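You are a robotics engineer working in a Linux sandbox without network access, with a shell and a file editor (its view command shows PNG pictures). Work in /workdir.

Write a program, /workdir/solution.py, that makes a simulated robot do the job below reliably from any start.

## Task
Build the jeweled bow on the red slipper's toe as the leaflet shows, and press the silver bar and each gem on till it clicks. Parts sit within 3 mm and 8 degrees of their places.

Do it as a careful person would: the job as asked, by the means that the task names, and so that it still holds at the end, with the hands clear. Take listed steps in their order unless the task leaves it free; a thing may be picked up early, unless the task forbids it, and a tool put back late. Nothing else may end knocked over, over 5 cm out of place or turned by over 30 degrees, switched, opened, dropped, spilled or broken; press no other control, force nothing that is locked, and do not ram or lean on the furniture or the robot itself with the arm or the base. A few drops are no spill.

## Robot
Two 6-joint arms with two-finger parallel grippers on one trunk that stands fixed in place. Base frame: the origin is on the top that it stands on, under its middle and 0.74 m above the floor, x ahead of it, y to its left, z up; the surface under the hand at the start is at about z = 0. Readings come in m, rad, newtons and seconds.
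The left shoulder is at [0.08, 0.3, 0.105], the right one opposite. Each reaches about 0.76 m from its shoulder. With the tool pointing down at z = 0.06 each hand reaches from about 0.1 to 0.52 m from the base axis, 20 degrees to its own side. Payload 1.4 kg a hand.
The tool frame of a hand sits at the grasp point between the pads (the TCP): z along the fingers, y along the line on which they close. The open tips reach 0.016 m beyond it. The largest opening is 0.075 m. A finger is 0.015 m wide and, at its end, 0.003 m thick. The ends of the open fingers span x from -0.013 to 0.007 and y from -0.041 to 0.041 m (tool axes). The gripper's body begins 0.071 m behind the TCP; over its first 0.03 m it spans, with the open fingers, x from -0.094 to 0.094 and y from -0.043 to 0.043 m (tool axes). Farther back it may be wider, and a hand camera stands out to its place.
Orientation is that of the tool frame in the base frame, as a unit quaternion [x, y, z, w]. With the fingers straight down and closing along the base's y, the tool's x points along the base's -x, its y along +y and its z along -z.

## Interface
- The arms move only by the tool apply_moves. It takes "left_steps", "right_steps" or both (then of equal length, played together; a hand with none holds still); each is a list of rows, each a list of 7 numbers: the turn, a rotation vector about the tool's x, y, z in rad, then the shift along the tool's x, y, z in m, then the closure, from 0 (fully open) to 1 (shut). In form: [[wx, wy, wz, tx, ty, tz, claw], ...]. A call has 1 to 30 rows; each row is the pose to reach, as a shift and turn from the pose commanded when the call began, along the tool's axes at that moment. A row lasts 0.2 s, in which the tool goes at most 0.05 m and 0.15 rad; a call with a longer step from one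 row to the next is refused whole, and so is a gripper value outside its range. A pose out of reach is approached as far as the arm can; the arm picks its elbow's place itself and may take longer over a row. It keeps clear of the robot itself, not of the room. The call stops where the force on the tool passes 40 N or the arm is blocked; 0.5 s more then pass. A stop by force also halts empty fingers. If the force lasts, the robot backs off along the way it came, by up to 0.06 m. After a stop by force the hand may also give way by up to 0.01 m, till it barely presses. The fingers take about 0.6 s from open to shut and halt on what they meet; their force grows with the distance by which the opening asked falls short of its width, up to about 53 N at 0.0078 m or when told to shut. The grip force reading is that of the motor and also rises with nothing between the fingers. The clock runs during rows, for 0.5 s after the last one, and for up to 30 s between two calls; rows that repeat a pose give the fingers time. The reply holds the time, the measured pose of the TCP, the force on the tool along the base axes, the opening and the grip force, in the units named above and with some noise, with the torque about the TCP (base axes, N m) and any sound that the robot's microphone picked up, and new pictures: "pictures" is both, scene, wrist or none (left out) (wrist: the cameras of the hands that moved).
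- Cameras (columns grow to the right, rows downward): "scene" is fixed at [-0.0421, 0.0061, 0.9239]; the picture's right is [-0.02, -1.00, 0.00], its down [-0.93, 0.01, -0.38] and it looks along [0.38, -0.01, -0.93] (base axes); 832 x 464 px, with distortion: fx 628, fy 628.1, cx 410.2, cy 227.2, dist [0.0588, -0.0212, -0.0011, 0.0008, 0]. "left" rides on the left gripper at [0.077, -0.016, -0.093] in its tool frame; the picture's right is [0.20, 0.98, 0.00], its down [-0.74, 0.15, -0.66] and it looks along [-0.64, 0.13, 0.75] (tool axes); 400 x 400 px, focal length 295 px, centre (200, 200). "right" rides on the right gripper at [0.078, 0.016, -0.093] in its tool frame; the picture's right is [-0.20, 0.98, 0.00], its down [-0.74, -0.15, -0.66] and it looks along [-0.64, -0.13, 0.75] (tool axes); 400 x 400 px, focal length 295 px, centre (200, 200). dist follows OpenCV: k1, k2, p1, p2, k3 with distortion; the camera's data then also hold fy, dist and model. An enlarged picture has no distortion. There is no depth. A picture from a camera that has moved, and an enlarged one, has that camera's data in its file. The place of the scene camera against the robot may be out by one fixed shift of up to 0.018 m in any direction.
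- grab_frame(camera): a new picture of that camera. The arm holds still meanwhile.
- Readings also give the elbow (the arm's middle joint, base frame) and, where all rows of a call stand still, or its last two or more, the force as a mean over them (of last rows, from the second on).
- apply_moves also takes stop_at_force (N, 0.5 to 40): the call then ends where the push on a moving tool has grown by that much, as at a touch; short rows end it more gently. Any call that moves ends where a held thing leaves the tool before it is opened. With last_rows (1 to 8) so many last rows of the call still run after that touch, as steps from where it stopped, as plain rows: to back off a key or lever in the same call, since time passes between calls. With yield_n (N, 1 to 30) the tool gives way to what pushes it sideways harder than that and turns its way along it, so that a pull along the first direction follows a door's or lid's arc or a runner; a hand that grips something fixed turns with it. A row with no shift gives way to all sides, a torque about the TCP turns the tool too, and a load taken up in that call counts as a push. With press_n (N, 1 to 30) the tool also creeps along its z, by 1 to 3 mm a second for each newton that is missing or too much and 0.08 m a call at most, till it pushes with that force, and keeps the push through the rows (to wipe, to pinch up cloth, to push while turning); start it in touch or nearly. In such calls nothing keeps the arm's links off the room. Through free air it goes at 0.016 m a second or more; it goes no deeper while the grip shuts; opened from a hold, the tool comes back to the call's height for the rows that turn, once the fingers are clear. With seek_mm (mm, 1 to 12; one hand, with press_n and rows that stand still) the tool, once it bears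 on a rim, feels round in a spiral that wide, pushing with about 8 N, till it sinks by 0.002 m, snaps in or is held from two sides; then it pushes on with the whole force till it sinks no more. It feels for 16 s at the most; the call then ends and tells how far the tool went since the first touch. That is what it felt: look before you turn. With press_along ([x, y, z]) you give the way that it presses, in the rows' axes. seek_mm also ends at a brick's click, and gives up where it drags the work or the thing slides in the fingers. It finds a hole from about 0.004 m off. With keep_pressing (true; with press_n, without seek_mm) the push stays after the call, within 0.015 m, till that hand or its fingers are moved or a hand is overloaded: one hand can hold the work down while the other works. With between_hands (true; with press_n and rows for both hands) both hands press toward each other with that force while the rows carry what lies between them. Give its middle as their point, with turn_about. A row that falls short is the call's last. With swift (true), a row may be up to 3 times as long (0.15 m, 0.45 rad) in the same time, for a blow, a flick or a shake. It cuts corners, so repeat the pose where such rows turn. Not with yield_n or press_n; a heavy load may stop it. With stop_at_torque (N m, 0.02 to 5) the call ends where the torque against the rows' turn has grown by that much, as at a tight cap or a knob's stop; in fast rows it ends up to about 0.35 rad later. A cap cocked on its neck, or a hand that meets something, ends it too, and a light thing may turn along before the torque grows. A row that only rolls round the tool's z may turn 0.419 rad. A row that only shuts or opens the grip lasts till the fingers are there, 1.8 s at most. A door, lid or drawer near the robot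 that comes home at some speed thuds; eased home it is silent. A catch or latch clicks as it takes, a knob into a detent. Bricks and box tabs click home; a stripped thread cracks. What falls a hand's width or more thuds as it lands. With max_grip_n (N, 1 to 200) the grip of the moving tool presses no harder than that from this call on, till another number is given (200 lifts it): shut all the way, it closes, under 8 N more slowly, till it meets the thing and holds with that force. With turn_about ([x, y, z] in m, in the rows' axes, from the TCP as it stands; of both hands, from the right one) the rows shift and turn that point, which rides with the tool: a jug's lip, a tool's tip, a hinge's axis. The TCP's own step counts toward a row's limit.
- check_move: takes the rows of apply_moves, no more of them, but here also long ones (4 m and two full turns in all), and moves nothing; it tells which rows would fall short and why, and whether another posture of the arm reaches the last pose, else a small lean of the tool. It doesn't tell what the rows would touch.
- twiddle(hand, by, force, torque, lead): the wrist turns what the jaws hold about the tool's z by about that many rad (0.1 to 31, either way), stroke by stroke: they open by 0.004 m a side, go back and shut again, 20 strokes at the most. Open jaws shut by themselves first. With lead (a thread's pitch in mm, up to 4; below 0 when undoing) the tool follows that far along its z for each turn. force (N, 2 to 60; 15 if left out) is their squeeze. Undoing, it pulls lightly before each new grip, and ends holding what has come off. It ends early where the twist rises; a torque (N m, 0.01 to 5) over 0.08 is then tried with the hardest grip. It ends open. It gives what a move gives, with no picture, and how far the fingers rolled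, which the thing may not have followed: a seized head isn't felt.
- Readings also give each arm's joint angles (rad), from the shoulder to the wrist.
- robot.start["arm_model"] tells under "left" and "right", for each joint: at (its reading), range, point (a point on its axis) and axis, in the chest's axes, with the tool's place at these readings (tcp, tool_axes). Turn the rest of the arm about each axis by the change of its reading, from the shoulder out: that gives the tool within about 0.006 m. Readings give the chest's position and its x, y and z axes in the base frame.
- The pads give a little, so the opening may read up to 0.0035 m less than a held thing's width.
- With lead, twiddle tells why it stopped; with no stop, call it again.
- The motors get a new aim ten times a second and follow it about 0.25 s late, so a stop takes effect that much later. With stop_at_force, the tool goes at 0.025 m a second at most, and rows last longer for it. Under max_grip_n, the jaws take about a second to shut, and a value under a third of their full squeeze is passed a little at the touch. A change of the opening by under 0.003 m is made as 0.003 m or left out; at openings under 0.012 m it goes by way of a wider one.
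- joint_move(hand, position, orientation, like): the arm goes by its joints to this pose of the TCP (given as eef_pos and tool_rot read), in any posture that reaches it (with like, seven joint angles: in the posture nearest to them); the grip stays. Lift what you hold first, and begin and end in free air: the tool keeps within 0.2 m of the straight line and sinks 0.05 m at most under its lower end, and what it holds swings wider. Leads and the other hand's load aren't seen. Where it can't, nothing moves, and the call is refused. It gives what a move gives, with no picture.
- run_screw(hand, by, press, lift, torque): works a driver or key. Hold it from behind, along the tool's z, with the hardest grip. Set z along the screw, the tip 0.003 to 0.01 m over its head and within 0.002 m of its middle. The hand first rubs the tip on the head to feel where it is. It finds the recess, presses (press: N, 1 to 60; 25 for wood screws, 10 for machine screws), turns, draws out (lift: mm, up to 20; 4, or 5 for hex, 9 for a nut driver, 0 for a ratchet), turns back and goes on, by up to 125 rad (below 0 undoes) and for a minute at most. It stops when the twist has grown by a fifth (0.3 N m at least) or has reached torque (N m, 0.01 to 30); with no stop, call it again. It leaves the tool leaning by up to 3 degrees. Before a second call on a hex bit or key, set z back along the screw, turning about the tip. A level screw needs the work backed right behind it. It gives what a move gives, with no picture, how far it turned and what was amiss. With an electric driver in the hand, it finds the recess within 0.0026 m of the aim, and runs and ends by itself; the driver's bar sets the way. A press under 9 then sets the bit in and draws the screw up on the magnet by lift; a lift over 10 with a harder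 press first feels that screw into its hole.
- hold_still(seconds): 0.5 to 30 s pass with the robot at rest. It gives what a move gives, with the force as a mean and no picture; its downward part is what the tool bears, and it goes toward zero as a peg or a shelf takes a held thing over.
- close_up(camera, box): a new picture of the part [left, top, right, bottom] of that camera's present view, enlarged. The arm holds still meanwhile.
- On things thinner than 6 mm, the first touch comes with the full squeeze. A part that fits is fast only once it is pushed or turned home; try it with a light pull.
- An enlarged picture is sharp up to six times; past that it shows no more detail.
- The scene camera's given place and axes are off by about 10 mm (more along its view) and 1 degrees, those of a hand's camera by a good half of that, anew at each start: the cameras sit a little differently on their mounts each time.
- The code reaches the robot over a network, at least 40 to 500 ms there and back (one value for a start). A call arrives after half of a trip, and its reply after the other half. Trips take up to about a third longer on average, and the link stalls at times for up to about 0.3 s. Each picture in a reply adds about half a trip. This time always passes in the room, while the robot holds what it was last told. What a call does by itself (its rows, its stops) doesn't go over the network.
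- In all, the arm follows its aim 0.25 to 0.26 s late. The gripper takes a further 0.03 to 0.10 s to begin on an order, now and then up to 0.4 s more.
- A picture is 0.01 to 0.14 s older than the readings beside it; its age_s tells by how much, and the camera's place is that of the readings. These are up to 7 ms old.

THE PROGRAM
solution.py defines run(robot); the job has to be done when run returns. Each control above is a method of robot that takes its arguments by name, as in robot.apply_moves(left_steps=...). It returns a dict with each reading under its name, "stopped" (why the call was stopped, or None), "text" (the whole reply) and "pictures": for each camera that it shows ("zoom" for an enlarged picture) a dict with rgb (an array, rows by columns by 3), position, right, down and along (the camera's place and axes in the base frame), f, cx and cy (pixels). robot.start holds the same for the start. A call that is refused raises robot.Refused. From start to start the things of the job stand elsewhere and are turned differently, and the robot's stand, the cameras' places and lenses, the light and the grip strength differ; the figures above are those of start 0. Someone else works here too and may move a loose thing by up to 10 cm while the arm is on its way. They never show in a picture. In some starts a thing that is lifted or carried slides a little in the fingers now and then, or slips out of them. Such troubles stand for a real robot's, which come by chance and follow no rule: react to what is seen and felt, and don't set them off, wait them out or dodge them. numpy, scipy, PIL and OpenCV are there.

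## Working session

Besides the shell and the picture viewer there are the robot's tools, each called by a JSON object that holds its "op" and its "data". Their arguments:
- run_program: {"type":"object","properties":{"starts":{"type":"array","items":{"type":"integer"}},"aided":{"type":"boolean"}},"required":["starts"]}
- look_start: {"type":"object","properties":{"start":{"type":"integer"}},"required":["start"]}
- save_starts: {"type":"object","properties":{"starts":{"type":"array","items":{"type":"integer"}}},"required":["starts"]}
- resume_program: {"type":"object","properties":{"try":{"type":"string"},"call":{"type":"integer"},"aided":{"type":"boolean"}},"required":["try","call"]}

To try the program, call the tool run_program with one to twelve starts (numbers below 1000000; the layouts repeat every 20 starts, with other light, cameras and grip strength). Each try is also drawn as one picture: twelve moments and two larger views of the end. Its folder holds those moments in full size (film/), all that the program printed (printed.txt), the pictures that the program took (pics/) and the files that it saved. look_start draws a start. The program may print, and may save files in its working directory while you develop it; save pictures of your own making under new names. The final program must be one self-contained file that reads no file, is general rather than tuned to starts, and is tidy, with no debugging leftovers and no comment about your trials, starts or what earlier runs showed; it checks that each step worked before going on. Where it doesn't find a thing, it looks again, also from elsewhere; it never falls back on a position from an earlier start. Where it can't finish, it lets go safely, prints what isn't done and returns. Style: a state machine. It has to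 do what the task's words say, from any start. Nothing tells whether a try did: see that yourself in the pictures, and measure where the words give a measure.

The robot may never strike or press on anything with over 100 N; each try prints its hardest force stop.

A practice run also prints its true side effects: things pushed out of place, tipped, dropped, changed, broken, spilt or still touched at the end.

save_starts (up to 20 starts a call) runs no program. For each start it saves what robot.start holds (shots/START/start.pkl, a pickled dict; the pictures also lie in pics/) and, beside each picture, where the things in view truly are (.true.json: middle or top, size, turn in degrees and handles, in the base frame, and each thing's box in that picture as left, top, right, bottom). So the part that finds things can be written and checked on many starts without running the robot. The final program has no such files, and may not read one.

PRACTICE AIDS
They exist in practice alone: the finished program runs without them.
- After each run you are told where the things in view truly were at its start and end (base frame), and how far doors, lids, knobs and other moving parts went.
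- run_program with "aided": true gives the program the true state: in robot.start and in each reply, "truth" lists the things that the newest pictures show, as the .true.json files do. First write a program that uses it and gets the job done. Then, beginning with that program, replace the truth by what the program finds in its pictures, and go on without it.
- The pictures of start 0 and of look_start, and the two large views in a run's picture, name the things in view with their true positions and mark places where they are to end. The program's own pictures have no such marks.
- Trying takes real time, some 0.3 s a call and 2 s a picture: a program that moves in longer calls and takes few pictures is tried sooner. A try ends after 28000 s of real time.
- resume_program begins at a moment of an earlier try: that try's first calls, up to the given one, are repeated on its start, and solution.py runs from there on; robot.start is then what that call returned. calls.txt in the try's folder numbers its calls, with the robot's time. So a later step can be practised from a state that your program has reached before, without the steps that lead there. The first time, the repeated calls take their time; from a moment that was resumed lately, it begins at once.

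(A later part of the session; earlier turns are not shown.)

```bash
cd /workdir && cat src/g_arm.py
```

```text
# ---------------------------------------------------------------- one arm

def edge_points(shape, spacing):
    """Points along a shape's edges."""
    points = [np.linspace(a, b, int(np.linalg.norm(b - a) / spacing) + 2) for a, b in shape.ends]
    points = np.vstack(points)
    return points[np.unique(np.round(points / (0.7 * spacing)), axis=0, return_index=True)[1]]


def finger_points():
    """Points that fill the outline of the finger on the side of +y."""
    cuts = np.array([(16, -5.6, 5.4, 0, 2.8), (2.3, -17.7, 5.5, 0, 5.2), (-11.2, -29.4, 5.5, 0.8, 7.6),
                     (-45, -59.7, 7.2, 2.8, 20), (-53, -94, 9, 2.8, 25)])
    points = []
    for z in (16, 14, 12, 10, 8, 6, 1, -5, -12, -22, -34, -45, -53):
        a, b, inner, outer = (np.interp(-z, -cuts[:, 0], c) for c in cuts.T[1:])
        points.append(grid(np.linspace(a, b, 4 if z > 8 else 6), [inner, outer], [z]))
    return np.vstack(points) * MM


FINGER_POINTS = finger_points()
FINGER_MARGIN = np.interp(FINGER_POINTS[:, 2], [-0.02, 0.004], [0.003, 0])
PALM_POINTS = grid(np.linspace(-92, 8, 6), np.linspace(-40, 40, 4), [-60, -95]) * MM
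OPENING = 0.075
TIP = 0.016

# What makes the true tool differ from the readings: the stand (6), the joints' zeros (6), their
# sag under the hand's weight (6) and their play (6), the tool's seat (6), and a rest (6) that
# holds only near one posture.
ERROR_MEAN = np.r_[np.zeros(12), 0, 0.02, 0.02, 0.2, 0.05, 0, np.array([2.7, 0.6, 0.2, 0.5, 1, 1.1]) * MM,
                   np.zeros(12)]
ERROR_SIZE = np.r_[0.015, 0.015, 0.025, 0.018, 0.018, 0.006, [0.025] * 6, 1e-6, 0.04, 0.04, 0.1, 0.1, 0.05,
                   np.array([1.2, 0.6, 0.6, 0.8, 1, 1]) * MM, [0.006] * 3, [0.0015] * 3,
                   [0.002] * 3, [0.0005] * 3]
DEAD_BAND = np.array([6, 12, 14, 12, 8, 10]) * MM
SHIVER = np.array([15, 21, 21, 24, 24, 21]) * MM
STIFFNESS = np.array([80, 80, 80, 10, 10, 10])
TOUCH = 3.5


class Arm:
    """Moves one hand by true poses in the board's frame; it learns its own errors from its camera."""

    def __init__(self, robot, side, world):
        self.robot, self.side, self.world = robot, side, world
        self.chain = Chain(robot.start, side)
        self.errors, self.doubt = ERROR_MEAN.copy(), np.diag(ERROR_SIZE ** 2)
        self.slack = np.zeros(6)
        self.read(robot.start)
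        self.aim, self.opening = self.reading, OPENING
        self.posture = self.q
        self.mount = inv(self.reading) @ View(robot.start["pictures"][side]).pose
        self.white = np.ones(3)
        self.held = self.grip = self.other = None
        self.ready = self.clicked = False
        inward = unit((self.foot() - self.pose()[:3, 3]) * [1, 1, 0])
        self.rest = self.raised(shifted(self.pose(), 0.09 * inward), 0.19)[0]

    # ----- readings and the true pose

    def read(self, reply):
        get = lambda key: reply[f"{self.side}_{key}"]
        self.reading = frame(Rotation.from_quat(get("tool_rot")).as_matrix(), get("eef_pos"))
        self.q = self.chain.inverse(self.reading)
        self.width, self.force = get("width"), np.array(get("wrist_force"))

    def stand(self):
        about = frame(None, self.chain.base)
        return self.world.base @ about @ step(self.errors[:6]) @ inv(about)

    def foot(self):
        return carry(self.stand(), self.chain.base)

    def sag(self, q):
        return -self.chain.jacobian(q, carry(self.chain.forward(q), [-0.04, 0, -0.13]))[5]

    def bend(self, q):
        e = self.errors
        return e[6:12] + e[12:18] * self.sag(q) - e[18:24] * self.slack

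    def seat(self):
        return step(self.errors[24:30] + self.errors[30:])

    def pose(self, q=None):
        q = self.q if q is None else q
        return self.stand() @ self.chain.forward(q + self.bend(q)) @ self.seat()

    def camera(self):
        return self.pose() @ self.mount

    def joints(self, T):
        """The readings at which the tool truly is at T; for a stack of poses, roughly."""
        true = self.chain.inverse(inv(self.stand()) @ T @ inv(self.seat()))
        q = true - self.bend(self.q)
        return true - self.bend(q) if q.ndim == 1 and np.isfinite(q).all() else q

    def room(self, q):
        """How far the nearest joint is from its stop; negative out of reach."""
        room = np.minimum(q - self.chain.range[:, 0], self.chain.range[:, 1] - q)
        room[..., 2] -= 0.3
        return np.nan_to_num(room.min(-1), nan=-1.0)

    def sensitivity(self):
        """How the errors move the camera, in its own axes."""
        flange = self.chain.forward(self.q) @ self.mount
        J = np.kron(np.eye(2), flange[:3, :3].T) @ self.chain.jacobian(self.q, flange[:3, 3])
        tool = adjoint(inv(self.mount))
        stand = adjoint(inv(flange) @ frame(None, self.chain.base))
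        return np.hstack([stand, J, J * self.sag(self.q), -J * self.slack, tool, tool])

    def forget(self):
        """Lets the part of the errors fade that holds only near the last posture."""
        keep = np.r_[np.ones(30), np.full(6, np.exp(-np.abs(self.q - self.posture).sum() / 0.8 - 0.05))]
        self.errors *= keep
        self.doubt = self.doubt * np.outer(keep, keep) + np.diag((1 - keep ** 2) * ERROR_SIZE ** 2)
        self.posture = self.q

    def learn(self, camera, information):
        """Takes in a measured pose of the camera."""
        H = self.sensitivity()
        floor = np.diag(np.r_[[0.001] * 3, [0.0002] * 3] ** 2)
        S = H @ self.doubt @ H.T + floor
        gain = self.doubt @ H.T @ np.linalg.solve(np.eye(6) + information @ S, information)
        for _ in range(2):
            before = self.errors if _ == 0 else before
            self.errors = before + gain @ (unstep(inv(self.camera()) @ camera) + H @ (self.errors - before))
        self.doubt = self.doubt - gain @ H @ self.doubt
        self.doubt = (self.doubt + self.doubt.T) / 2

    # ----- the arm's own bulk

    def balls(self, q, T, opening, without=()):
        """Balls that fill the hand at T, what it holds, the wrist and the forearm."""
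        finger = FINGER_POINTS + [0, opening / 2, 0]
        lens = carry(self.mount, [0, 0, -0.012])
        groups = [(finger, FINGER_MARGIN), (finger * [1, -1, 1], FINGER_MARGIN), (PALM_POINTS, 0.006), ([lens], 0.022),
                  (np.linspace(lens, [-0.02, 0, -0.125], 5), 0.01), ([[-0.044, 0, -0.13]], 0.04)]
        if self.held and self.held not in without:
            groups.append((carry(self.grip, edge_points(self.held.shape, 0.006)), 0))
        groups = [(carry(T, X), r) for X, r in groups]
        axis, point = self.chain.axes(q)
        wrist = carry(self.chain.forward(q), self.chain.wrist)
        links = np.vstack([wrist + 0.06 * axis[4], np.linspace(point[3], point[2], 6)])
        groups.append((carry(T @ inv(self.chain.forward(q)), links), 0.042))
        return np.vstack([X for X, _ in groups]), np.concatenate([np.broadcast_to(r, len(X)) for X, r in groups])

    def trunk(self, q):
        """Balls that fill the foot and the upper arm."""
        point = self.chain.axes(q)[1]
        return carry(self.stand(), np.vstack([np.linspace(self.chain.base * [1, 1, 0], point[1], 4),
                                              np.linspace(point[1], point[2], 8)]))

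    def clearance(self, path, opening=None, without=()):
        """How near the arm comes to anything in each of these postures, with the other one at rest."""
        opening = self.width if opening is None else opening
        sets = [self.balls(q, self.pose(q), opening, without) for q in path]
        X, radius = np.array([s[0] for s in sets]), sets[0][1]
        gaps = self.world.clearance(X, radius, without)
        other, size = self.other.balls(self.other.rest, self.other.pose(self.other.rest), OPENING)
        post = carry(self.world.base, np.linspace([0, 0, 0], [-0.06, 0, 0.4], 8))
        fixed = np.vstack([other[::7], other[-15:], self.other.trunk(self.other.rest), post])
        for k, q in enumerate(path):
            own = np.linalg.norm(X[k, :-6, None] - self.trunk(q), axis=2).min(1) - radius[:-6] - 0.033
            near = np.linalg.norm(X[k, :, None] - fixed, axis=2).min(1) - radius - 0.06
            gaps[k] = min(gaps[k], own.min(), near.min())
        return gaps

    # ----- moving

    def play(self, path, opening=None, **options):
        """Sends postures as rows. Returns the last reply."""
        self.opening = self.opening if opening is None else opening
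        claw = float(np.clip(1 - self.opening / OPENING, 0, 1))
        for first in range(0, len(path), 30):
            some, before = path[first:first + 30], self.q
            poses = [self.chain.forward(q) for q in some]
            rows = [[*map(float, unstep(inv(self.aim) @ T)), claw] for T in poses]
            wanted = {k: v for k, v in options.items() if k != "pictures" or first + 30 >= len(path)}
            reply = self.robot.apply_moves(**{f"{self.side}_steps": rows}, **wanted)
            self.read(reply)
            for sound in re.findall("snap|click|pop", str(reply.get("heard"))):
                self.clicked = sound != "pop"
            self.aim = self.reading if reply["stopped"] else poses[-1]
            for q, band in [(q, DEAD_BAND) for q in some if not reply["stopped"]] + [(self.q, 0)]:
                moved = np.clip(before, q - band, q + band) - before
                self.slack = np.clip(self.slack + moved * (np.abs(moved) > 0.0015) / 0.002, -1, 1)
                before = before + moved
            if reply["stopped"]:
                break
        return reply

    def sweep(self, corners, pace=1.0):
        """Rows through these postures, easing in and out at each."""
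        path = []
        for a, b in zip(corners, corners[1:]):
            poses = [self.chain.forward(q) for q in np.linspace(a, b, 4)]
            length, turn = np.sum([apart(A, B) for A, B in zip(poses, poses[1:])], 0)
            rows = int(max(length / 0.028, turn / 0.085, np.abs(b - a).max() / 0.085) / pace) + 2
            path += [a + (b - a) * (1 - np.cos(np.pi * k / rows)) / 2 for k in range(1, rows + 1)]
        return path

    def aimed(self):
        return self.chain.inverse(self.aim)

    def raised(self, T, height):
        """A posture above T, leaning outward as far as the wrist needs."""
        T = shifted(T, UP * max(height - T[2, 3], 0))
        across = np.cross(unit((T[:3, 3] - self.foot()) * [1, 1, 0]), UP)
        q = self.joints(np.array([frame(rot(across * a) @ T[:3, :3], T[:3, 3]) for a in np.arange(0, 1, 0.08)]))
        good = np.flatnonzero(self.room(q) > 0.03)
        return [q[good[0]]] if len(good) else []

    def route(self, goal, opening):
        """Postures on a way to the goal that keeps clear of everything."""
        start, ends = self.q, (self.pose(), self.pose(goal))
        need = min(0.014, 0.8 * self.clearance([start, goal], opening).min() - 0.0006)
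        ways = [[]]
        for height in (0.09, 0.125, 0.16):
            up, over = (self.raised(T, height) for T in ends)
            inward = [shifted(T, (self.foot() - T[:3, 3]) * [0.25, 0.25, 0]) for T in ends]
            back, near = (self.raised(T, height) for T in inward)
            ways += [up, over, up + over, back + over, up + near, back + near, up + back + near + over]
        best = None
        for way in ways:
            corners = [start] + way + [goal]
            gap = 1.0
            for a, b in zip(corners, corners[1:]):
                steps = int(max(apart(self.chain.forward(a), self.chain.forward(b))[0] / 0.02,
                                np.abs(b - a).max() / 0.15)) + 3
                gap = min(gap, self.clearance(np.linspace(a, b, steps), opening).min())
                if best and gap < best[0]:
                    break
            if best is None or gap > best[0]:
                best = gap, corners
            if gap >= need:
                break
        if best[0] < min(need, 0.003):
            raise Trouble(f"the {self.side} arm has no free way")
        return best[1]

    def reach(self, T):
        q = self.joints(T)
        if self.room(q) < 0:
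            raise Trouble(f"the {self.side} arm cannot reach there")
        return q

    def go(self, path, opening=None, **options):
        reply = self.play(list(path), opening, **options)
        if reply["stopped"]:
            raise Trouble(f"the {self.side} arm was stopped: {reply['stopped']}")
        return reply

    def travel(self, T, opening=None, **options):
        goal = self.reach(T)
        corners = self.route(goal, max(self.width, opening or 0))
        return self.go(self.sweep([self.aimed()] + corners[1:]) + [goal], opening, **options)

    def park(self):
        if np.abs(self.q - self.rest).max() > 0.15:
            self.travel(self.pose(self.rest))

    def straight(self, T, pace, hold):
        """Postures on the straight line to T, at about `pace` metres a row."""
        A, B = self.aim, self.chain.forward(self.reach(T))
        length, turn = apart(A, B)
        rows = int(max(length / pace, turn / 0.04)) + 1
        shares = (1 - np.cos(np.pi * np.minimum(np.arange(1, rows + hold + 1) / rows, 1))) / 2
        path = self.chain.inverse(np.array([between(A, B, s) for s in shares]))
        if not np.isfinite(path).all():
            raise Trouble(f"the {self.side} arm cannot reach there")
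        return self.within(path)

    def within(self, path):
        return np.clip(path, self.chain.range[:, 0] + 0.004, self.chain.range[:, 1] - 0.004)

    def line(self, T, pace=0.008, opening=None, **options):
        return self.go(self.straight(T, pace, 1), opening, **options)

    def shivering(self, path, fade=9):
        """Adds a shiver that dies away, which frees the joints from their friction and centres
        their play. It is signed so as to move the fingertips least."""
        shivers = grid(*[(1, -1)] * 6) * SHIVER
        J = self.chain.jacobian(self.q, carry(self.reading, [0, 0, TIP]))[3:]
        shiver = shivers[np.linalg.norm(shivers @ J.T, axis=1).argmin()]
        left = np.arange(len(path))[::-1]
        return self.within(path + np.outer((-1.0) ** left * np.minimum(left / fade, 1), shiver))

    def settle(self, T, pace=0.005, touching=False, **options):
        """Goes straight to T and comes to rest there exactly."""
        self.slack = np.zeros(6)
        reply = self.go(self.shivering(self.straight(T, pace, 9)), **options)
        self.slack = np.zeros(6)
        if not touching:
            self.aim = between(self.aim, self.reading, 0.9 if apart(self.aim, self.reading)[0] > 0.002 else 0.35)
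        return reply

    def set_fingers(self, opening):
        return self.go([self.aimed()] * 2, opening)

    def bearing(self, q, X, force):
        """The posture to aim at so that the tool's point X, resting at q, pushes with that force."""
        J = self.chain.jacobian(q, carry(self.chain.forward(q), X))[3:]
        return q + J.T @ (force @ self.stand()[:3, :3]) / STIFFNESS

    def feel(self, T, X, radius):
        """Circles once about the pose T while the tool's point X bears down lightly."""
        turn = np.linspace(0, 2 * np.pi, int(radius / 0.00025) + 7)
        rise = np.minimum(np.arange(1, len(turn) + 1) / 3, 1)
        path = [self.bearing(self.reach(shifted(T, [radius * np.cos(a), radius * np.sin(a), 0])), X, -TOUCH * s * UP)
                for a, s in zip(turn, rise)]
        self.go(self.shivering(path + path[-1:] * 2, 3))
        self.slack = np.zeros(6)

    def press(self, X, way, pushes):
        """Pushes with the tool's point X, harder step by step, till there is a click; then eases off."""
        touch = self.q
        for force in pushes:
            if self.clicked:
                break
            a, b = self.aimed(), self.bearing(self.q, X, force * way)
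            if self.play(list(self.shivering([a + (b - a) * min(k / 4, 1) for k in range(1, 8)])))["stopped"]:
                break
        eased = self.joints(shifted(self.pose(touch), -0.002 * UP)) if self.clicked else touch
        self.go(self.sweep([self.aimed(), eased], 0.7))

    # ----- seeing

    def view_of(self, picture):
        view = View(picture)
        view.set_white(self.white)
        return view

    def hand(self):
        """The hand and what it holds, in the camera's frame."""
        parts = hand_parts(self.width) + ([(self.held.shape, self.grip)] if self.held else [])
        return [(shape, inv(self.mount) @ T) for shape, T in parts]

    def around(self, without=()):
        """All that the camera should see, in its frame."""
        T = inv(self.camera())
        return [(shape, T @ P) for shape, P in self.world.scene(without)] + self.hand()

    def close_up(self, view, X, margin=1.25):
        """An enlarged picture of these points of the camera's frame."""
        uv = np.clip(view.project(X), 0, view.size)
        side = int(np.clip(margin * np.ptp(uv, axis=0).max(), 67, view.size.min()))
        corner = np.clip((uv.min(0) + uv.max(0) - side) / 2, 0, view.size - side).astype(int)
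        box = [int(v) for v in (*corner, *(corner + side))]
        return self.view_of(self.robot.close_up(camera=self.side, box=box)["pictures"]["zoom"])

    def find_fingers(self):
        """Measures where the camera truly sits, from the fingers at two openings."""
        prior = spread(0.6, 6)
        for k, opening in enumerate((OPENING, 0.025)):
            picture = self.play([self.aimed()] * 4, opening, pictures="wrist")["pictures"][self.side]
            view = View(picture)
            if k == 0:
                self.mount = inv(self.reading) @ view.pose
            fit = measure([view], inv(self.mount), prior, hand_parts(self.width))
            if fit.share < 0.5:
                raise Trouble(f"the {self.side} camera does not show its fingers")
            self.mount = inv(fit.T)
            prior = np.linalg.cholesky(np.linalg.inv(np.linalg.inv(prior @ prior.T) + fit.information / 2))

    def look(self, reply=None, without=()):
        """Takes a picture and corrects the arm's errors by the board's and slipper's outlines."""
        reply = reply or self.robot.grab_frame(camera=self.side)
        view = self.view_of(reply["pictures"][self.side])
        self.forget()
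        camera, H = self.camera(), self.sensitivity()
        prior = adjoint(camera) @ np.linalg.cholesky(H @ self.doubt @ H.T)
        T, world = inv(camera), self.world
        balance(view, T, world.scene() + [(shape, camera @ P) for shape, P in self.hand()])
        self.white = view.white
        rough = measure([view], T, 1.3 * prior, world.scene(without), self.hand())
        others = [(shape, rough.T @ P) for shape, P in world.scene(without)[2:]] + self.hand()
        fit = measure([view], rough.T, 1.3 * prior, world.fixed(), others, wide=False)
        view.located = fit.share > 0.55 and fit.points >= 30
        if view.located:
            back = adjoint(inv(fit.T))
            self.learn(inv(fit.T), back.T @ fit.information @ back)
        return view
```

```bash
cd /workdir && cat src/h_see.py
```

```text
# ---------------------------------------------------------------- measuring the parts

def coloured(view, paint, blur=1.0):
    """The pixels in which the paint's colour prevails."""
    r, g, b = np.moveaxis(view.features(blur)[..., :3], 2, 0)
    return {"red": r - np.maximum(g, b) > 0.33, "green": g - np.maximum(r, b) > 0.14,
            "blue": b - np.maximum(r, g) > 0.12, "gold": (g - b > 0.27) & (r - g < 0.22)}[paint]


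def cover(view, scene, grow):
    """The pixels that these things, in the camera's frame, cover when grown by some metres."""
    mask = np.zeros(view.rgb.shape[:2], np.uint8)
    for shape, T in scene:
        for corners in shape.corners:
            C = carry(T, corners)
            pairs = (C[:, None] + np.linspace(0, 1, 9)[:, None, None, None] * (C - C[:, None])).reshape(-1, 3)
            C = C if C[:, 2].min() > 0.02 else pairs[pairs[:, 2] > 0.02]
            if len(C):
                uv = view.project(C)[:, None] + COMPASS[::4] * (view.f * grow / C[:, 2, None, None])
                hull = cv2.convexHull(np.clip(uv, -2e4, 2e4).reshape(-1, 2).astype(np.int32))
                cv2.fillConvexPoly(mask, hull, 1)
    return mask > 0


def strangers(view, T, world, paint, without=(), grow=0.003):
    """The pixels of a colour that no known thing explains; the board's frame is at T."""
    explained = cover(view, [(SLIPPER, T @ world.plate)] * (paint == "red"), grow)
    for thing in sorted(world.things, key=lambda t: t.seated):
        if thing.T is not None and thing not in without:
            if thing.kind.paint == paint:
                explained |= cover(view, [(thing.shape, T @ thing.T)], grow)
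            elif thing.seated:
                explained &= ~cover(view, [(thing.shape, T @ thing.T)], 0)
    drawings = [(LEAFLET, T @ world.leaflet @ flat(0.014, y, 0.02)) for y in (-0.2, 0, 0.2)]
    return coloured(view, paint) & ~explained & ~cover(view, drawings, 0)


def patches(mask):
    count, labels = cv2.connectedComponents(cv2.morphologyEx(mask.astype(np.uint8), cv2.MORPH_OPEN,
                                                             np.ones((2, 2), np.uint8)))
    found = np.argwhere(labels)
    order = labels[tuple(found.T)]
    return [found[order == k, ::-1].astype(float) for k in range(1, count)]


def spot_gems(view, T, world, kind, without=(), on_stack=False):
    """Where gems of a kind seem to lie, but for the known ones; the likeliest first."""
    ground = [(shape, T @ P) for shape, P in world.fixed() + world.stack()]
    found = []
    for uv in patches(strangers(view, T, world, kind.paint, without)):
        ray = view.rays(uv.mean(0))
        depth = cast(ground, ray[None])[0][0]
        down = -(ray @ T[:3, 2])
        if np.isfinite(depth) and down > 0.05:
            depth -= 0.006 / down
            X = carry(inv(T), ray * depth)
            size = len(uv) * (depth / view.f) ** 2 / (kind.shape.high[0] * 0.026)
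            ahead, aside, _ = carry(inv(world.leaflet), X)
            within = abs(X[0]) < 0.32 and abs(X[1]) < 0.5 and (ahead < 0.002 or abs(aside) > 0.23)
            if 0.25 < size < 3 and within and (on_stack or X[2] < 0.03):
                found.append((abs(np.log(size)) + (X[2] > 0.03), X))
    return [X for _, X in sorted(found, key=lambda item: item[0])]


def spot_parts(view, T, world, thing, hand=()):
    """Level poses in which a flat part fits what no known thing explains; the likeliest first."""
    xs, ys, near = (np.arange(-r, r + MM, 2 * MM) for r in (0.26, 0.44, 0.074))
    spots = grid(xs, ys, [0.02]).reshape(len(xs), len(ys), 3)
    X = carry(T, spots)
    uv = view.project(X)
    from_above = lambda image: sample(image.astype(np.float32), uv)
    clear = view.holds(uv, 2) & (X[..., 2] > 0.05) & (X[..., 2] < view.f * 2 * MM)
    if thing.kind is BAR:
        known = cover(view, [(shape, T @ P) for shape, P in world.scene([thing])[2:]] + list(hand), 0.004)
        features = from_above(view.features(0.7))
        plain = cv2.medianBlur(np.uint8(np.clip(features[..., 3] - 4, 0, 2.8) * 90), 31) / 90 + 4
        edges = np.hypot(*np.gradient(features[..., 3])) / 0.08 + np.abs(features[..., 3] - plain) / 0.5
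        sign = np.minimum(edges, 1) * (np.ptp(features[..., :3], axis=2) < 0.1) * (from_above(known) == 0)
    else:
        sign = from_above(strangers(view, T, world, thing.kind.paint, [thing]))
    yaws, scores = np.arange(0, 360 / thing.kind.turns, 5) * DEG, []
    for yaw in yaws:
        gap = thing.shape.distance(grid(near, near, [0.0048]) @ rot(UP * yaw)).reshape(len(near), -1)
        inside, around = gap < 0.001, (gap > 0.004) & (gap < 0.01)
        scores.append(cv2.filter2D(np.float32(sign * clear), -1, inside / inside.sum() - around / around.sum()))
    score, yaw, found = np.max(scores, 0), yaws[np.argmax(scores, 0)], []
    while len(found) < 3 and score.max() > 0.3:
        best = np.unravel_index(score.argmax(), score.shape)
        found.append(frame(rot(UP * yaw[best]), spots[best] - UP * 0.004))
        score[np.linalg.norm(spots - spots[best], axis=2) < 0.04] = 0
    return found


class Sight:
    """A gem's patch `uv` in a picture, in which the board's frame is at T: how far it reaches in each
    direction, and points on the edges between its facets with their normals."""

    def __init__(self, view, T, uv, scale):
        self.view, self.T, self.scale, self.reach = view, T, scale, (uv @ COMPASS.T).max(0)
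        inside = cv2.fillConvexPoly(np.zeros(view.rgb.shape[:2], np.uint8), cv2.convexHull(uv.astype(np.int32)), 1)
        inside = cv2.distanceTransform(inside, cv2.DIST_L2, 3) > 0.6 * scale
        dy, dx = np.gradient(view.features(0.16 * scale)[..., 3])
        grain = np.median(np.hypot(dx, dy)[inside]) + 1e-5
        edges = cv2.Canny(*(np.int16(np.clip(20 * d / grain, -2e4, 2e4)) for d in (dx, dy)), 80, 140, L2gradient=True)
        rows, columns = np.nonzero((edges > 0) & inside)
        some = np.random.default_rng(0).permutation(len(rows))[:120]
        self.points = np.c_[columns, rows][some].astype(float)
        self.normals = unit(np.c_[dx[rows, columns], dy[rows, columns]][some])

    def outline_misses(self, shape, middle, turns):
        """For each turn of the shape about its middle: the shift in mm that fits it best to the patch,
        and how far off it is then. Facets that are seen aslant lose their colour."""
        corners_of = np.abs(shape.planes[:, :3] @ shape.points.T + shape.planes[:, 3:]) < 1e-6
        shown = (unit(inv(self.T)[:3, 3] - middle) @ turns @ shape.planes[:, :3].T > 0.28) @ corners_of
        uv = self.view.project(carry(self.T, middle + (shape.points - shape.middle) @ turns.transpose(0, 2, 1)))
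        misses = (self.reach - (uv @ COMPASS.T - 1e3 * ~shown[..., None]).max(1)) / self.scale
        free = np.c_[COMPASS, np.ones(len(COMPASS))]
        shifts = misses @ np.linalg.pinv(free).T
        return shifts[:, :2], np.log1p(((misses - shifts @ free.T) / 0.35) ** 2).mean(1)

    def facet_misses(self, shape, middle, turns, shifts):
        """For each turn and shift, the share of the edges in the picture that the shape lacks."""
        ends = self.view.project(carry(self.T, middle + np.einsum("tij,eaj->teai", turns, shape.ends - shape.middle)))
        facing = np.einsum("ti,efi->tef", unit(inv(self.T)[:3, 3] - middle) @ turns, shape.faces).min(2) > 0
        run = (ends[:, :, 1] - ends[:, :, 0]) / self.scale
        along, half = unit(run), np.linalg.norm(run, axis=2)[..., None] / 2
        centre, points = ends.mean(2) / self.scale + shifts[:, None], self.points.T / self.scale
        aside, beyond = (np.abs(d @ points - np.sum(d * centre, 2)[..., None]) for d in (along[..., ::-1] * [1, -1], along))
        gaps = aside ** 2 + np.maximum(beyond - half, 0) ** 2 + (1.2 * along @ self.normals.T) ** 2
        gaps = np.where(facing[..., None], gaps, 9).min(1)
        return np.sum(gaps / (gaps + 0.35 ** 2), 1) / (len(self.points) + 10)


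def gem_sight(view, T, world, gem):
    """The sight of a gem that lies near its supposed place, or None."""
    X = carry(T, gem.middle())
    scale = MM * view.f / X[2]
    mask = strangers(view, T, world, gem.kind.paint, [gem], grow=0.001).astype(np.uint8)
    disc = lambda mm: cv2.getStructuringElement(cv2.MORPH_ELLIPSE, (2 * int(mm * scale / 2) + 1,) * 2)
    mask = cv2.morphologyEx(cv2.morphologyEx(mask, cv2.MORPH_OPEN, disc(0.5)), cv2.MORPH_CLOSE, disc(3))
    area = scale ** 2 * gem.shape.high[0] / MM * 26
    found = [uv for uv in patches(mask) if 0.5 < len(uv) / area < 1.9 and view.holds(uv, 2).all()]
    if found:
        return Sight(view, T, min(found, key=lambda uv: np.linalg.norm(uv.mean(0) - view.project(X))), scale)


def gem_turns(kind):
    """Ways in which a gem may be turned, their tilts in degrees, and how unlikely each is to last."""
    period, facets = 360 / kind.turns, np.arange(0, 90, 10) if kind is RED_GEM else [0, 15]
    angles = [grid([0], [0, 180], np.arange(0, period, 2.5)), grid(np.arange(0, 360, 3), [90], [period / 2 % 45])]
    angles += [grid(np.linspace(0, 360, int(44 * np.sin(t * DEG)) + 1, endpoint=False), [t], facets)
               for t in np.arange(7.5, 180, 7.5)]
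    unlikely = 0.1 * np.repeat(np.arange(len(angles)) > 1, [len(a) for a in angles])
    angles = np.vstack(angles)
    return Rotation.from_euler("ZYZ", angles, degrees=True).as_matrix(), angles[:, 1], unlikely


def gem_pose(world, gem, sights):
    """The pose that fits the sights of a gem best, how badly (about 0.3 for a good fit), and by how much
    it leads any other tilt."""
    shape, middle, scene = gem.shape, gem.middle(), world.scene([gem])
    turns, tilts, cost = gem_turns(gem.kind)
    for _ in range(2):
        shifts, misses = zip(*(sight.outline_misses(shape, middle, turns) for sight in sights))
        rough = cost + 0.6 * np.mean(misses, 0)
        keep = np.concatenate([np.flatnonzero(tilts == t)[np.argsort(rough[tilts == t])[:12 if t % 90 else 30]]
                               for t in np.unique(tilts)])
        turns, tilts, cost, shifts = turns[keep], tilts[keep], cost[keep], np.array(shifts)[:, keep]
        total = rough[keep] + np.mean([s.facet_misses(shape, middle, turns, d) for s, d in zip(sights, shifts)], 0)
        best = total.argmin()
        X = middle + (shape.points - shape.middle) @ turns[best].T
        foot = X[X[:, 2] < X[:, 2].min() + 0.0012].mean(0)
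        rows, pulls = [0.2 * UP], [0.2 * (world.floor(foot, scene)[0] - X[:, 2].min())]
        for sight, shift in zip(sights, shifts[:, best]):
            X = carry(sight.T, middle)
            rows += list(np.c_[np.eye(2), -X[:2] / X[2]] @ sight.T[:3, :3])
            pulls += list(shift * MM)
        middle = middle + np.linalg.lstsq(np.array(rows), np.array(pulls), rcond=None)[0]
    lead = total[np.abs(tilts - tilts[best]) > 25].min() - total[best]
    return frame(turns[best], middle - turns[best] @ shape.middle), total[best], lead


def rest_on_floor(world, gem):
    """Sets a gem that lies flat on one of its faces exactly on the floor; tells whether it does."""
    X = carry(gem.T, gem.shape.points)
    floor = world.floor(X[X[:, 2] < X[:, 2].min() + 0.0012], world.scene([gem]))
    gap = X[:, 2].min() - floor.max()
    level = abs(wrap(tilt_of(gem.T), np.pi / 2)) < 2 * DEG and abs(gap) < 0.0022
    if level or -0.003 < gap < 0:
        gem.T = shifted(gem.T, -UP * gap)
    return level


def about(point, turn, shift, axes=np.eye(4)):
    """A prior whose turns are about `point` and whose directions are those of `axes`, both given
    in the frame of the thing."""
    return adjoint(frame(axes[:3, :3], point)) @ spread(turn, shift)


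def framed(arm, view, thing):
    """An enlarged picture of a thing."""
    T = inv(arm.mount) @ arm.grip if thing is arm.held else inv(arm.camera()) @ thing.T
    return arm.close_up(view, carry(T, thing.shape.points), 2.2 if thing.kind.gem else 1.25)


def see_thing(arm, near, thing, turn, shift):
    """Measures a thing that lies about where it is thought to; the errors allowed are along the
    board's axes. Returns the fit, in the board's frame."""
    camera = arm.camera()
    prior = about(thing.shape.middle, turn, shift, inv(thing.T))
    fit = measure([near], inv(camera) @ thing.T, prior, [(thing.shape, np.eye(4))], arm.around([thing]))
    fit.T = camera @ fit.T
    return fit


def hunt_part(arm, view, thing):
    """The pose, at any tilt, in which a flat part matches the picture best."""
    fits = []
    for T in [thing.T] + spot_parts(view, inv(arm.camera()), arm.world, thing, arm.hand()):
        middle = frame(None, thing.shape.middle)
        for tilt in np.array([(0, 0, 0), (22, 0, 0), (-22, 0, 0), (0, 22, 0), (0, -22, 0)]) * DEG:
            thing.T = T @ middle @ frame(rot(tilt), UP * 0.01 * tilt.any()) @ inv(middle)
            fits.append(see_thing(arm, view, thing, (9, 9, 7), 6))
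            if fits[-1].merit > 0.8:
                return fits[-1]
    return max(fits, key=lambda fit: fit.merit)


def see_part(arm, view, thing):
    """Measures a loose flat part wherever it lies in the picture; tells whether it was found."""
    near, tip = framed(arm, view, thing), 0.1 if thing.level else 1.5
    fit = see_thing(arm, near, thing, (tip, tip, 2), (2, 2, tip))
    if fit.merit < 0.6 or not (thing.sure or thing.level):
        before, thing.T = thing.T, hunt_part(arm, view, thing).T
        near = near if apart(before, thing.T)[0] < 0.008 else framed(arm, view, thing)
        free = see_thing(arm, near, thing, 4, 2)
        if free.merit > fit.merit:
            fit, thing.level = free, False
    thing.T = fit.T
    height, steady = arm.world.support(thing)
    if not thing.level and steady and tilt_of(fit.T) < 12 * DEG:
        thing.T = flat(*fit.T[:2, 3], height, yaw_of(fit.T))
        level = see_thing(arm, near, thing, (0.1, 0.1, 2), (3, 3, 0.1))
        thing.level = level.merit > fit.merit - 0.08
        fit = level if thing.level else fit
    thing.T, thing.level, thing.plain = fit.T, thing.level and steady, fit.merit > 0.6
    return fit.merit > 0.45


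def hidden(arm, thing):
    """Whether anything stands between the hand's camera and a part of the thing."""
    X = carry(thing.T, thing.shape.points)
    X = carry(inv(arm.camera()), X[X[:, 2] > X[:, 2].min() + 0.002])
    return (cast(arm.around([thing]), unit(X))[0] < np.linalg.norm(X, axis=1) - 0.002).any()


def see_gem(arm, view, gem):
    """Measures a loose gem wherever it lies in the picture; tells whether it was found."""
    world, T = arm.world, inv(arm.camera())
    moves = [X - gem.middle() for X in spot_gems(view, T, world, gem.kind, [gem], True)]
    if not moves:
        return False
    move = min(moves, key=np.linalg.norm)
    if not gem.sights or np.linalg.norm(move[:2]) > 0.006:
        gem.guess(shifted(gem.T, move))
    near, miss = framed(arm, view, gem), np.inf
    sight = None if gem.sure and hidden(arm, gem) else gem_sight(near, T, world, gem)
    if sight:
        gem.sights = gem.sights[-1:] + [sight]
        gem.T, miss, lead = gem_pose(world, gem, gem.sights)
        if miss > 0.6 and len(gem.sights) > 1:
            alone = gem_pose(world, gem, [sight])
            if alone[1] < miss - 0.15:
                gem.sights, (gem.T, miss, lead) = [sight], alone
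        gem.plain = miss < 0.6 and lead > 0.15
    gem.level = rest_on_floor(world, gem)
    tip, sink = (0.1, 0.1) if gem.level else (3, 0.7)
    fit = see_thing(arm, near, gem, (tip, tip, 3), (1, 1, sink))
    if fit.share > 0.55:
        gem.T = fit.T
    return fit.share > 0.55 or miss < 0.8


def see_held(arm, near, turn, shift):
    """Measures how the held thing sits in the hand; the errors allowed are along the tool's axes."""
    thing, T = arm.held, inv(arm.mount) @ arm.grip
    prior = about(carry(inv(arm.grip), [0, 0, TIP - 0.003]), turn, shift, inv(arm.grip))
    if thing.kind.turns > 4:
        prior = np.c_[prior, [0, 0, 8 * DEG, 0, 0, 0]]
    fit = measure([near], T, prior, [(thing.shape, np.eye(4))], arm.around()[:-1])
    fit.T = arm.mount @ fit.T
    return fit


def crown(world):
    """The uppermost things on the slipper that are fast to one another."""
    seated = [t for t in world.things if t.seated]
    return [t for t in seated if t.kind.clicks] or seated[-1:]


def see_stack(arm, near, top, turn, shift):
    """Measures where the slipper stands by these things on it. Returns the plate's fit."""
    world, camera = arm.world, arm.camera()
    parts = [(t.shape, inv(world.plate) @ t.T) for t in top] or [(SLIPPER, np.eye(4))]
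    others = [(shape, T) for shape, T in arm.around(top) if top or shape is not SLIPPER]
    droop, edge = 7 * any(t.kind is RIBBON for t in top), frame(None, (-0.0108, 0, 0))
    T = inv(camera) @ world.plate @ edge @ step([0, -droop * DEG, 0, 0, 0, 0]) @ inv(edge)
    fit = measure([near], T, about(edge[:3, 3], (0.1, 0.1 + droop / 2, turn), (shift, shift, 0.1)), parts, others)
    plate = camera @ fit.T
    fit.T = flat(*carry(plate, UP * 0.0025)[:2], world.plate[2, 3], yaw_of(plate))
    return fit
```

```bash
cd /workdir && cat src/i_plan.py
```

```text
# ---------------------------------------------------------------- choosing grasps and places

DOWN = np.diag([-1.0, 1.0, -1.0])
HOVER = 0.03


def pointing(yaw, lean=0.0, swing=0.0):
    """The tool turned from straight down; a lean above 0 lowers the side without the camera."""
    return rot(UP * yaw) @ DOWN @ rot([0, lean, 0]) @ rot([swing, 0, 0])


class Grasp:
    """The tool's pose in a thing's frame, the thing's width there, the gap to each open finger,
    how much is against this grasp, and whether the thing can be seated with it."""

    def __init__(self, R, tip, width, gap, cost, seats):
        self.T = frame(R, np.array(tip) * MM - R[:, 2] * TIP)
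        self.width, self.opening, self.cost, self.seats = width * MM, (width + 2 * gap) * MM, cost, seats


def grasps(kind):
    found = []

    def from_above(x, yaws, width, low, leans, cost=0.0):
        for yaw, lean, gap in grid(yaws, leans, [5, 3]):
            tip = (x, 0, low + 4.5 * np.sin(abs(lean) * DEG))
            against = cost + (lean / 12) ** 2 + (gap < 5)
            found.append(Grasp(pointing(yaw * DEG, lean * DEG), tip, width, gap, against, True))

    if kind is RIBBON:
        from_above(5, [0], 34, 0.8, [0, -10, 10, -20])
        from_above(-5.5, [90, -90], 35, 0.8, [0, -10, 10, -20, 20], cost=4)
    elif not kind.gem:
        width = {LARGE_BOW: 26, SMALL_BOW: 24, BAR: 20}[kind]
        from_above(0, [90, -90], width, 0.8, [0, -10, 10, -20, 20])
        from_above(0, [90, -90], width, 2.3, [0, -10, 10, -30, 30], cost=4)
    else:
        yaws = np.arange(0, 360, 90) if kind is RED_GEM else np.arange(15, 360, 30)
        width = 2 * kind.shape.high[0] / MM * (1 if kind is RED_GEM else 0.966)
        from_above(0, yaws, width, 4.8, [0, -10, 10, -20, 20, -30, 30])
        for yaw, lean, deep, height in grid(yaws, np.arange(40, 321, 10), [3.5, 2.2], [5, 7.5]):
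            R = pointing(yaw * DEG, lean * DEG)
            against = 0.5 * (deep < 3) + (height > 5)
            found.append(Grasp(R, UP * height + R[:, 2] * deep, width, 4, against, False))
        for yaw, turn in grid(np.arange(0, 360, 15), [90, -90]):
            R = rot(UP * yaw * DEG) @ rot([turn * DEG, 0, 0])
            found.append(Grasp(R, UP * 6.25 + R[:, 2] * 3.5, 12.5, 3, 2, False))
    return found


def hand_gaps(arm, poses, openings, without):
    """How near the hand alone comes to anything at each pose."""
    finger = np.broadcast_to(FINGER_POINTS, (len(poses),) + FINGER_POINTS.shape).copy()
    finger[..., 1] += np.reshape(openings, (-1, 1)) / 2
    body = np.vstack([PALM_POINTS, carry(arm.mount, [0, 0, -0.012])])
    X = np.concatenate([finger, finger * [1, -1, 1], np.broadcast_to(body, (len(poses),) + body.shape)], 1)
    radius = np.r_[FINGER_MARGIN, FINGER_MARGIN, [0.008] * len(PALM_POINTS), 0.025]
    return arm.world.clearance(X @ poses[:, :3, :3].transpose(0, 2, 1) + poses[:, None, :3, 3], radius, without)


def lifted(poses, height):
    poses = poses.copy()
    poses[..., 2, 3] += height
    return poses


def strain(arm, poses, rise):
    """What it costs the arm to be at these poses and above them; inf if it cannot."""
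    room = np.minimum(arm.room(arm.joints(poses)), arm.room(arm.joints(lifted(poses, rise))))
    return np.where(room > 0.035, 12 * np.maximum(0.16 - room, 0), np.inf)


def reachable(arm, T, opening, rise, without):
    """Whether the whole arm is free, or at most grazes something, at T and on the way up from there."""
    path = [arm.joints(lifted(T, h)) for h in (0, rise / 2, rise)]
    return min(arm.room(q) for q in path) > 0.02 and arm.clearance(path, opening, without).min() > -0.002


def picks(arm, thing):
    """The grasps by which the arm can take the thing where it lies, with their costs."""
    options = [g for g in grasps(thing.kind) if (thing.T @ g.T)[2, 2] < -np.cos(47 * DEG)]
    if not options:
        return []
    poses = thing.T @ np.array([g.T for g in options])
    cost = strain(arm, poses, HOVER) + [g.cost for g in options] + 4 * poses[:, 2, 1] ** 2
    for side, T in thing.tried:
        alike = (np.linalg.norm(poses[:, :3, 3] - T[:3, 3], axis=1) < 0.01) & (side == arm.side)
        cost += 3 * alike * (np.sum(poses[:, :3, :3] * T[:3, :3], (1, 2)) > 2.9)
    keep = np.flatnonzero(np.isfinite(cost))
    if not len(keep):
        return []
    poses, openings = poses[keep], [options[k].opening for k in keep]
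    low, high = (hand_gaps(arm, lifted(poses, h), openings, [thing]) for h in (0, 0.004))
    cost = cost[keep] + np.maximum(0.004 - high, 0) / 0.001 + (low < 0.0004) * (12 - low / 0.0001)
    return [(c, options[k]) for c, k, gap in zip(cost, keep, np.minimum(low, high)) if gap > -0.002]


def seatings(arm, kind, grasp, seat, thing):
    """The cost of seating a thing so grasped, and the turn in which it is best seated."""
    turns = kind.symmetries
    if turns.shape[0] > 4:
        turns = np.concatenate([turns, turns @ flat(0, 0, 0, np.pi / len(turns))])
    poses = seat @ turns @ grasp.T
    cost = strain(arm, poses, kind.depth + 0.015) + (6 if kind.turns > 4 else 2) * kind.gem * poses[:, 1, 1] ** 2
    for k in np.flatnonzero(np.isfinite(cost)):
        q = arm.bearing(arm.joints(poses[k]), inv(grasp.T)[:3, 3], -max(kind.pushes, default=0) * UP)
        gaps = hand_gaps(arm, lifted(poses[[k, k]], [0, 0.002]), [grasp.width, grasp.width + 0.006], [thing])
        cost[k] += 20 * max(-arm.room(q), 0) + (np.inf if gaps.min() < 0 else max(0.0038 - gaps[1], 0) / 0.0005)
    for k in np.argsort(cost)[:6]:
        if np.isfinite(cost[k]) and reachable(arm, poses[k], grasp.width + 0.008, kind.depth + 0.015, [thing]):
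            return cost[k], turns[k]
    return np.inf, None


class Plan:
    """Which arm takes a thing how, and the turn in which it is seated or else the pose in which it
    is set down for another grasp."""

    def __init__(self, cost, arm, grasp, turn=None, rest=None):
        self.cost, self.arm, self.grasp, self.turn, self.rest = cost, arm, grasp, turn, rest


def free_spots(world, thing):
    """Level places with room around them on the pad, board or table."""
    size = 0.017 if thing.kind.gem else np.abs(thing.shape.points[:, :2]).max() * 0.8
    spots = grid(np.arange(-0.17, 0.11, 0.02), np.arange(-0.375, 0.3, 0.02), [0])
    spots[:, 2] = world.floor(spots)
    rim = spots[:, None] + np.c_[COMPASS[::3], np.zeros(12)] * size
    level = np.ptp(np.c_[world.floor(rim.reshape(-1, 3)).reshape(rim.shape[:2]), spots[:, 2]], axis=1) < 0.001
    others = world.stack() + world.loose([thing]) + [(HOLDERS, np.eye(4))]
    room = np.min([shape.distance(carry(inv(T), spots + UP * 0.008)) for shape, T in others], 0)
    good = level & (room > min(size + 0.025, 0.064))
    return spots[good], room[good]


def work_left(kind, tilt):
    """What it is likely to cost to go on with a thing that is let go at this tilt."""
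    if not kind.gem:
        return np.where(tilt < 3 * DEG, 0, np.inf)
    return np.interp(tilt / DEG, [0, 5, 20, 32, 40, 68, 80, 95, 115, 150, 180],
                     [0, 0, 2, 8, 40, 40, 21, 20, 26, 38, 40])


def plan_shift(world, arms, thing, options, finishers):
    """Plans to set the thing down where, and as upright as, it is easier to take for seating."""
    spots, room = free_spots(world, thing)
    reach = np.array([np.linalg.norm((spots - arm.foot())[:, :2], axis=1) for arm in finishers])
    unhandy = (np.abs(reach - 0.29).min(0) / 0.07) ** 2 + 2 * (spots[:, 2] < 0.014) + 40 * np.maximum(0.09 - room, 0)
    turns = np.array([frame(pointing(*a)) for a in grid(np.arange(0, 360, 15), np.arange(-40, 36, 5)) * DEG])
    plans = []
    for arm in arms:
        if not options[arm]:
            continue
        far = np.linalg.norm((spots - arm.foot())[:, :2], axis=1)
        cost = unhandy + (np.maximum(far - 0.38, 0) / 0.03) ** 2 + (np.maximum(0.22 - far, 0) / 0.02) ** 2
        for k in np.argsort(cost)[:7:3]:
            inward = unit((finishers[reach[:, k].argmin()].foot() - spots[k]) * [1, 1, 0])
            for price, grasp in options[arm]:
                poses = turns @ inv(grasp.T)
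                total = work_left(thing.kind, np.arccos(np.clip(poses[:, 2, 2], -1, 1))) + price + cost[k]
                total += 1.5 * (np.hypot(*poses[:, :2, 2].T) - poses[:, :3, 2] @ inward) * (poses[:, 2, 2] < 0.7)
                X = (thing.shape.points - thing.shape.middle) @ poses[:, :3, :3].transpose(0, 2, 1)
                poses[:, :3, 3] = (spots[k] + np.outer(0.001 - X[..., 2].min(1), UP)
                                   - poses[:, :3, :3] @ thing.shape.middle)
                total += strain(arm, poses @ grasp.T, HOVER) + 3 * (1 + turns[:, 2, 2])
                plans += [Plan(total[i], arm, grasp, rest=poses[i]) for i in np.argsort(total)[:24]
                          if np.isfinite(total[i])]
    plans.sort(key=lambda plan: plan.cost)
    for first in range(0, len(plans), 200):
        some = plans[first:first + 200]
        poses = np.array([plan.rest @ plan.grasp.T for plan in some])
        for plan, T, gap in zip(some, poses, hand_gaps(arms[0], poses, [p.grasp.opening for p in some], [thing])):
            arm, grasp = plan.arm, plan.grasp
            if (gap > 0.0005 and reachable(arm, T, grasp.opening, HOVER, [thing])
                    and (arm.held or reachable(arm, thing.T @ grasp.T, grasp.opening, HOVER, [thing]))):
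                return plan
    raise Trouble(f"no hand can take the {thing.kind.name} where it lies")


def plan_move(world, arms, thing, seat):
    """Plans to take the thing and seat it, or else to shift it."""
    kind, best = thing.kind, None
    options = {arm: sorted(((cost + (not arm.ready), grasp) for cost, grasp in picks(arm, thing)),
                           key=lambda item: item[0]) for arm in arms}
    for arm in arms:
        for cost, grasp in options[arm]:
            if grasp.seats and thing.level and cost < (best.cost if best else 9):
                more, turn = seatings(arm, kind, grasp, seat, thing)
                if (cost + more < (best.cost if best else 9)
                        and reachable(arm, thing.T @ grasp.T, grasp.opening, HOVER, [thing])):
                    best = Plan(cost + more, arm, grasp, turn)
    if best:
        return best
    plain = [g for g in grasps(kind) if g.seats and g.cost < 5][::2][:14]
    finishers = [arm for arm in arms if any(np.isfinite(seatings(arm, kind, g, seat, thing)[0]) for g in plain)]
    if not finishers:
        raise Trouble(f"no hand reaches the seat of the {kind.name}")
    return plan_shift(world, arms, thing, options, finishers)


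def vantage(arm, X, distance, unlike=None, thing=None):
    """A pose from which the hand's camera sees the point X ahead of its fingers: steeply, or aslant
    if a thing lies there; from another side than the direction `unlike`. Returns it with its cost, or None."""
    angles = grid(np.arange(0, 360, 20), np.arange(-50, 31, 10), [-20, 0, 20]) * DEG
    R = np.array([pointing(*a) for a in angles])
    ray = arm.mount[:3, :3] @ unit([0, -0.33, 1])
    poses = np.array([frame(r, X - r @ (arm.mount[:3, 3] + ray * distance)) for r in R])
    sight, q = R @ ray, arm.joints(poses)
    slant = np.arccos(-sight[:, 2])
    cost = (strain(arm, poses, 0) + ((slant - 0.62) / 0.15 if thing else slant / 0.5) ** 2 + (angles[:, 2] != 0)
            + 0.5 * np.nan_to_num(np.abs(q - arm.q).sum(1)))
    if unlike is not None:
        cost += 25 * np.maximum(0.85 - np.arccos(np.clip(sight @ unlike, -1, 1)), 0)
    halo, best = X + np.c_[COMPASS[::4] * 0.008, np.full(9, -0.003)], (np.inf, None)
    for k in np.argsort(cost)[:150]:
        if cost[k] >= best[0]:
            break
        if thing:
            T = inv(poses[k] @ arm.mount)
            C = np.vstack([carry(T, halo), carry(T, X) + np.c_[COMPASS[::4], np.zeros(9)] * 0.013])
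            depth, paint = cast([(shape, T @ P) for shape, P in arm.world.scene([thing])], unit(C))
            cost[k] += 1.5 * np.sum(depth[:9] < np.linalg.norm(C[:9], axis=1))
            cost[k] += 2 * np.isin(paint[9:], [PAINT[thing.kind.paint], PAINT["other"]]).sum()
        if cost[k] < best[0] and arm.clearance([q[k]], max(arm.width, 0.05))[0] > 0.014:
            best = cost[k], poses[k]
    return best if np.isfinite(best[0]) else None


def tamping(arm, thing, seat):
    """A pose in which the shut fingertips rest on the middle of a thing in its seat, and the point of
    the tool that touches it."""
    top = carry(seat, [0, 0, thing.shape.high[2] if thing.kind.gem else 0.0055])
    angles = grid(np.arange(0, 360, 15), [0, -8, 8, -16, 16]) * DEG
    tips = np.c_[-np.sign(angles[:, 1]) * 0.0045, 0 * angles[:, 1], 0 * angles[:, 1] + TIP]
    poses = np.array([frame(pointing(*a), top - pointing(*a) @ tip) for a, tip in zip(angles, tips)])
    cost = strain(arm, poses, 0.02) + 30 * np.abs(angles[:, 1]) + np.nan_to_num(np.abs(arm.joints(poses) - arm.q).sum(1))
    cost += np.maximum(0.004 - hand_gaps(arm, lifted(poses, 0.002), np.zeros(len(poses)), [thing]), 0) / 0.0005
    for k in np.argsort(cost)[:12]:
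        if np.isfinite(cost[k]) and reachable(arm, lifted(poses[k], 0.002), 0, 0.02, [thing]):
            return poses[k], tips[k]
    raise Trouble(f"the fingertips do not reach the {thing.kind.name}")
```

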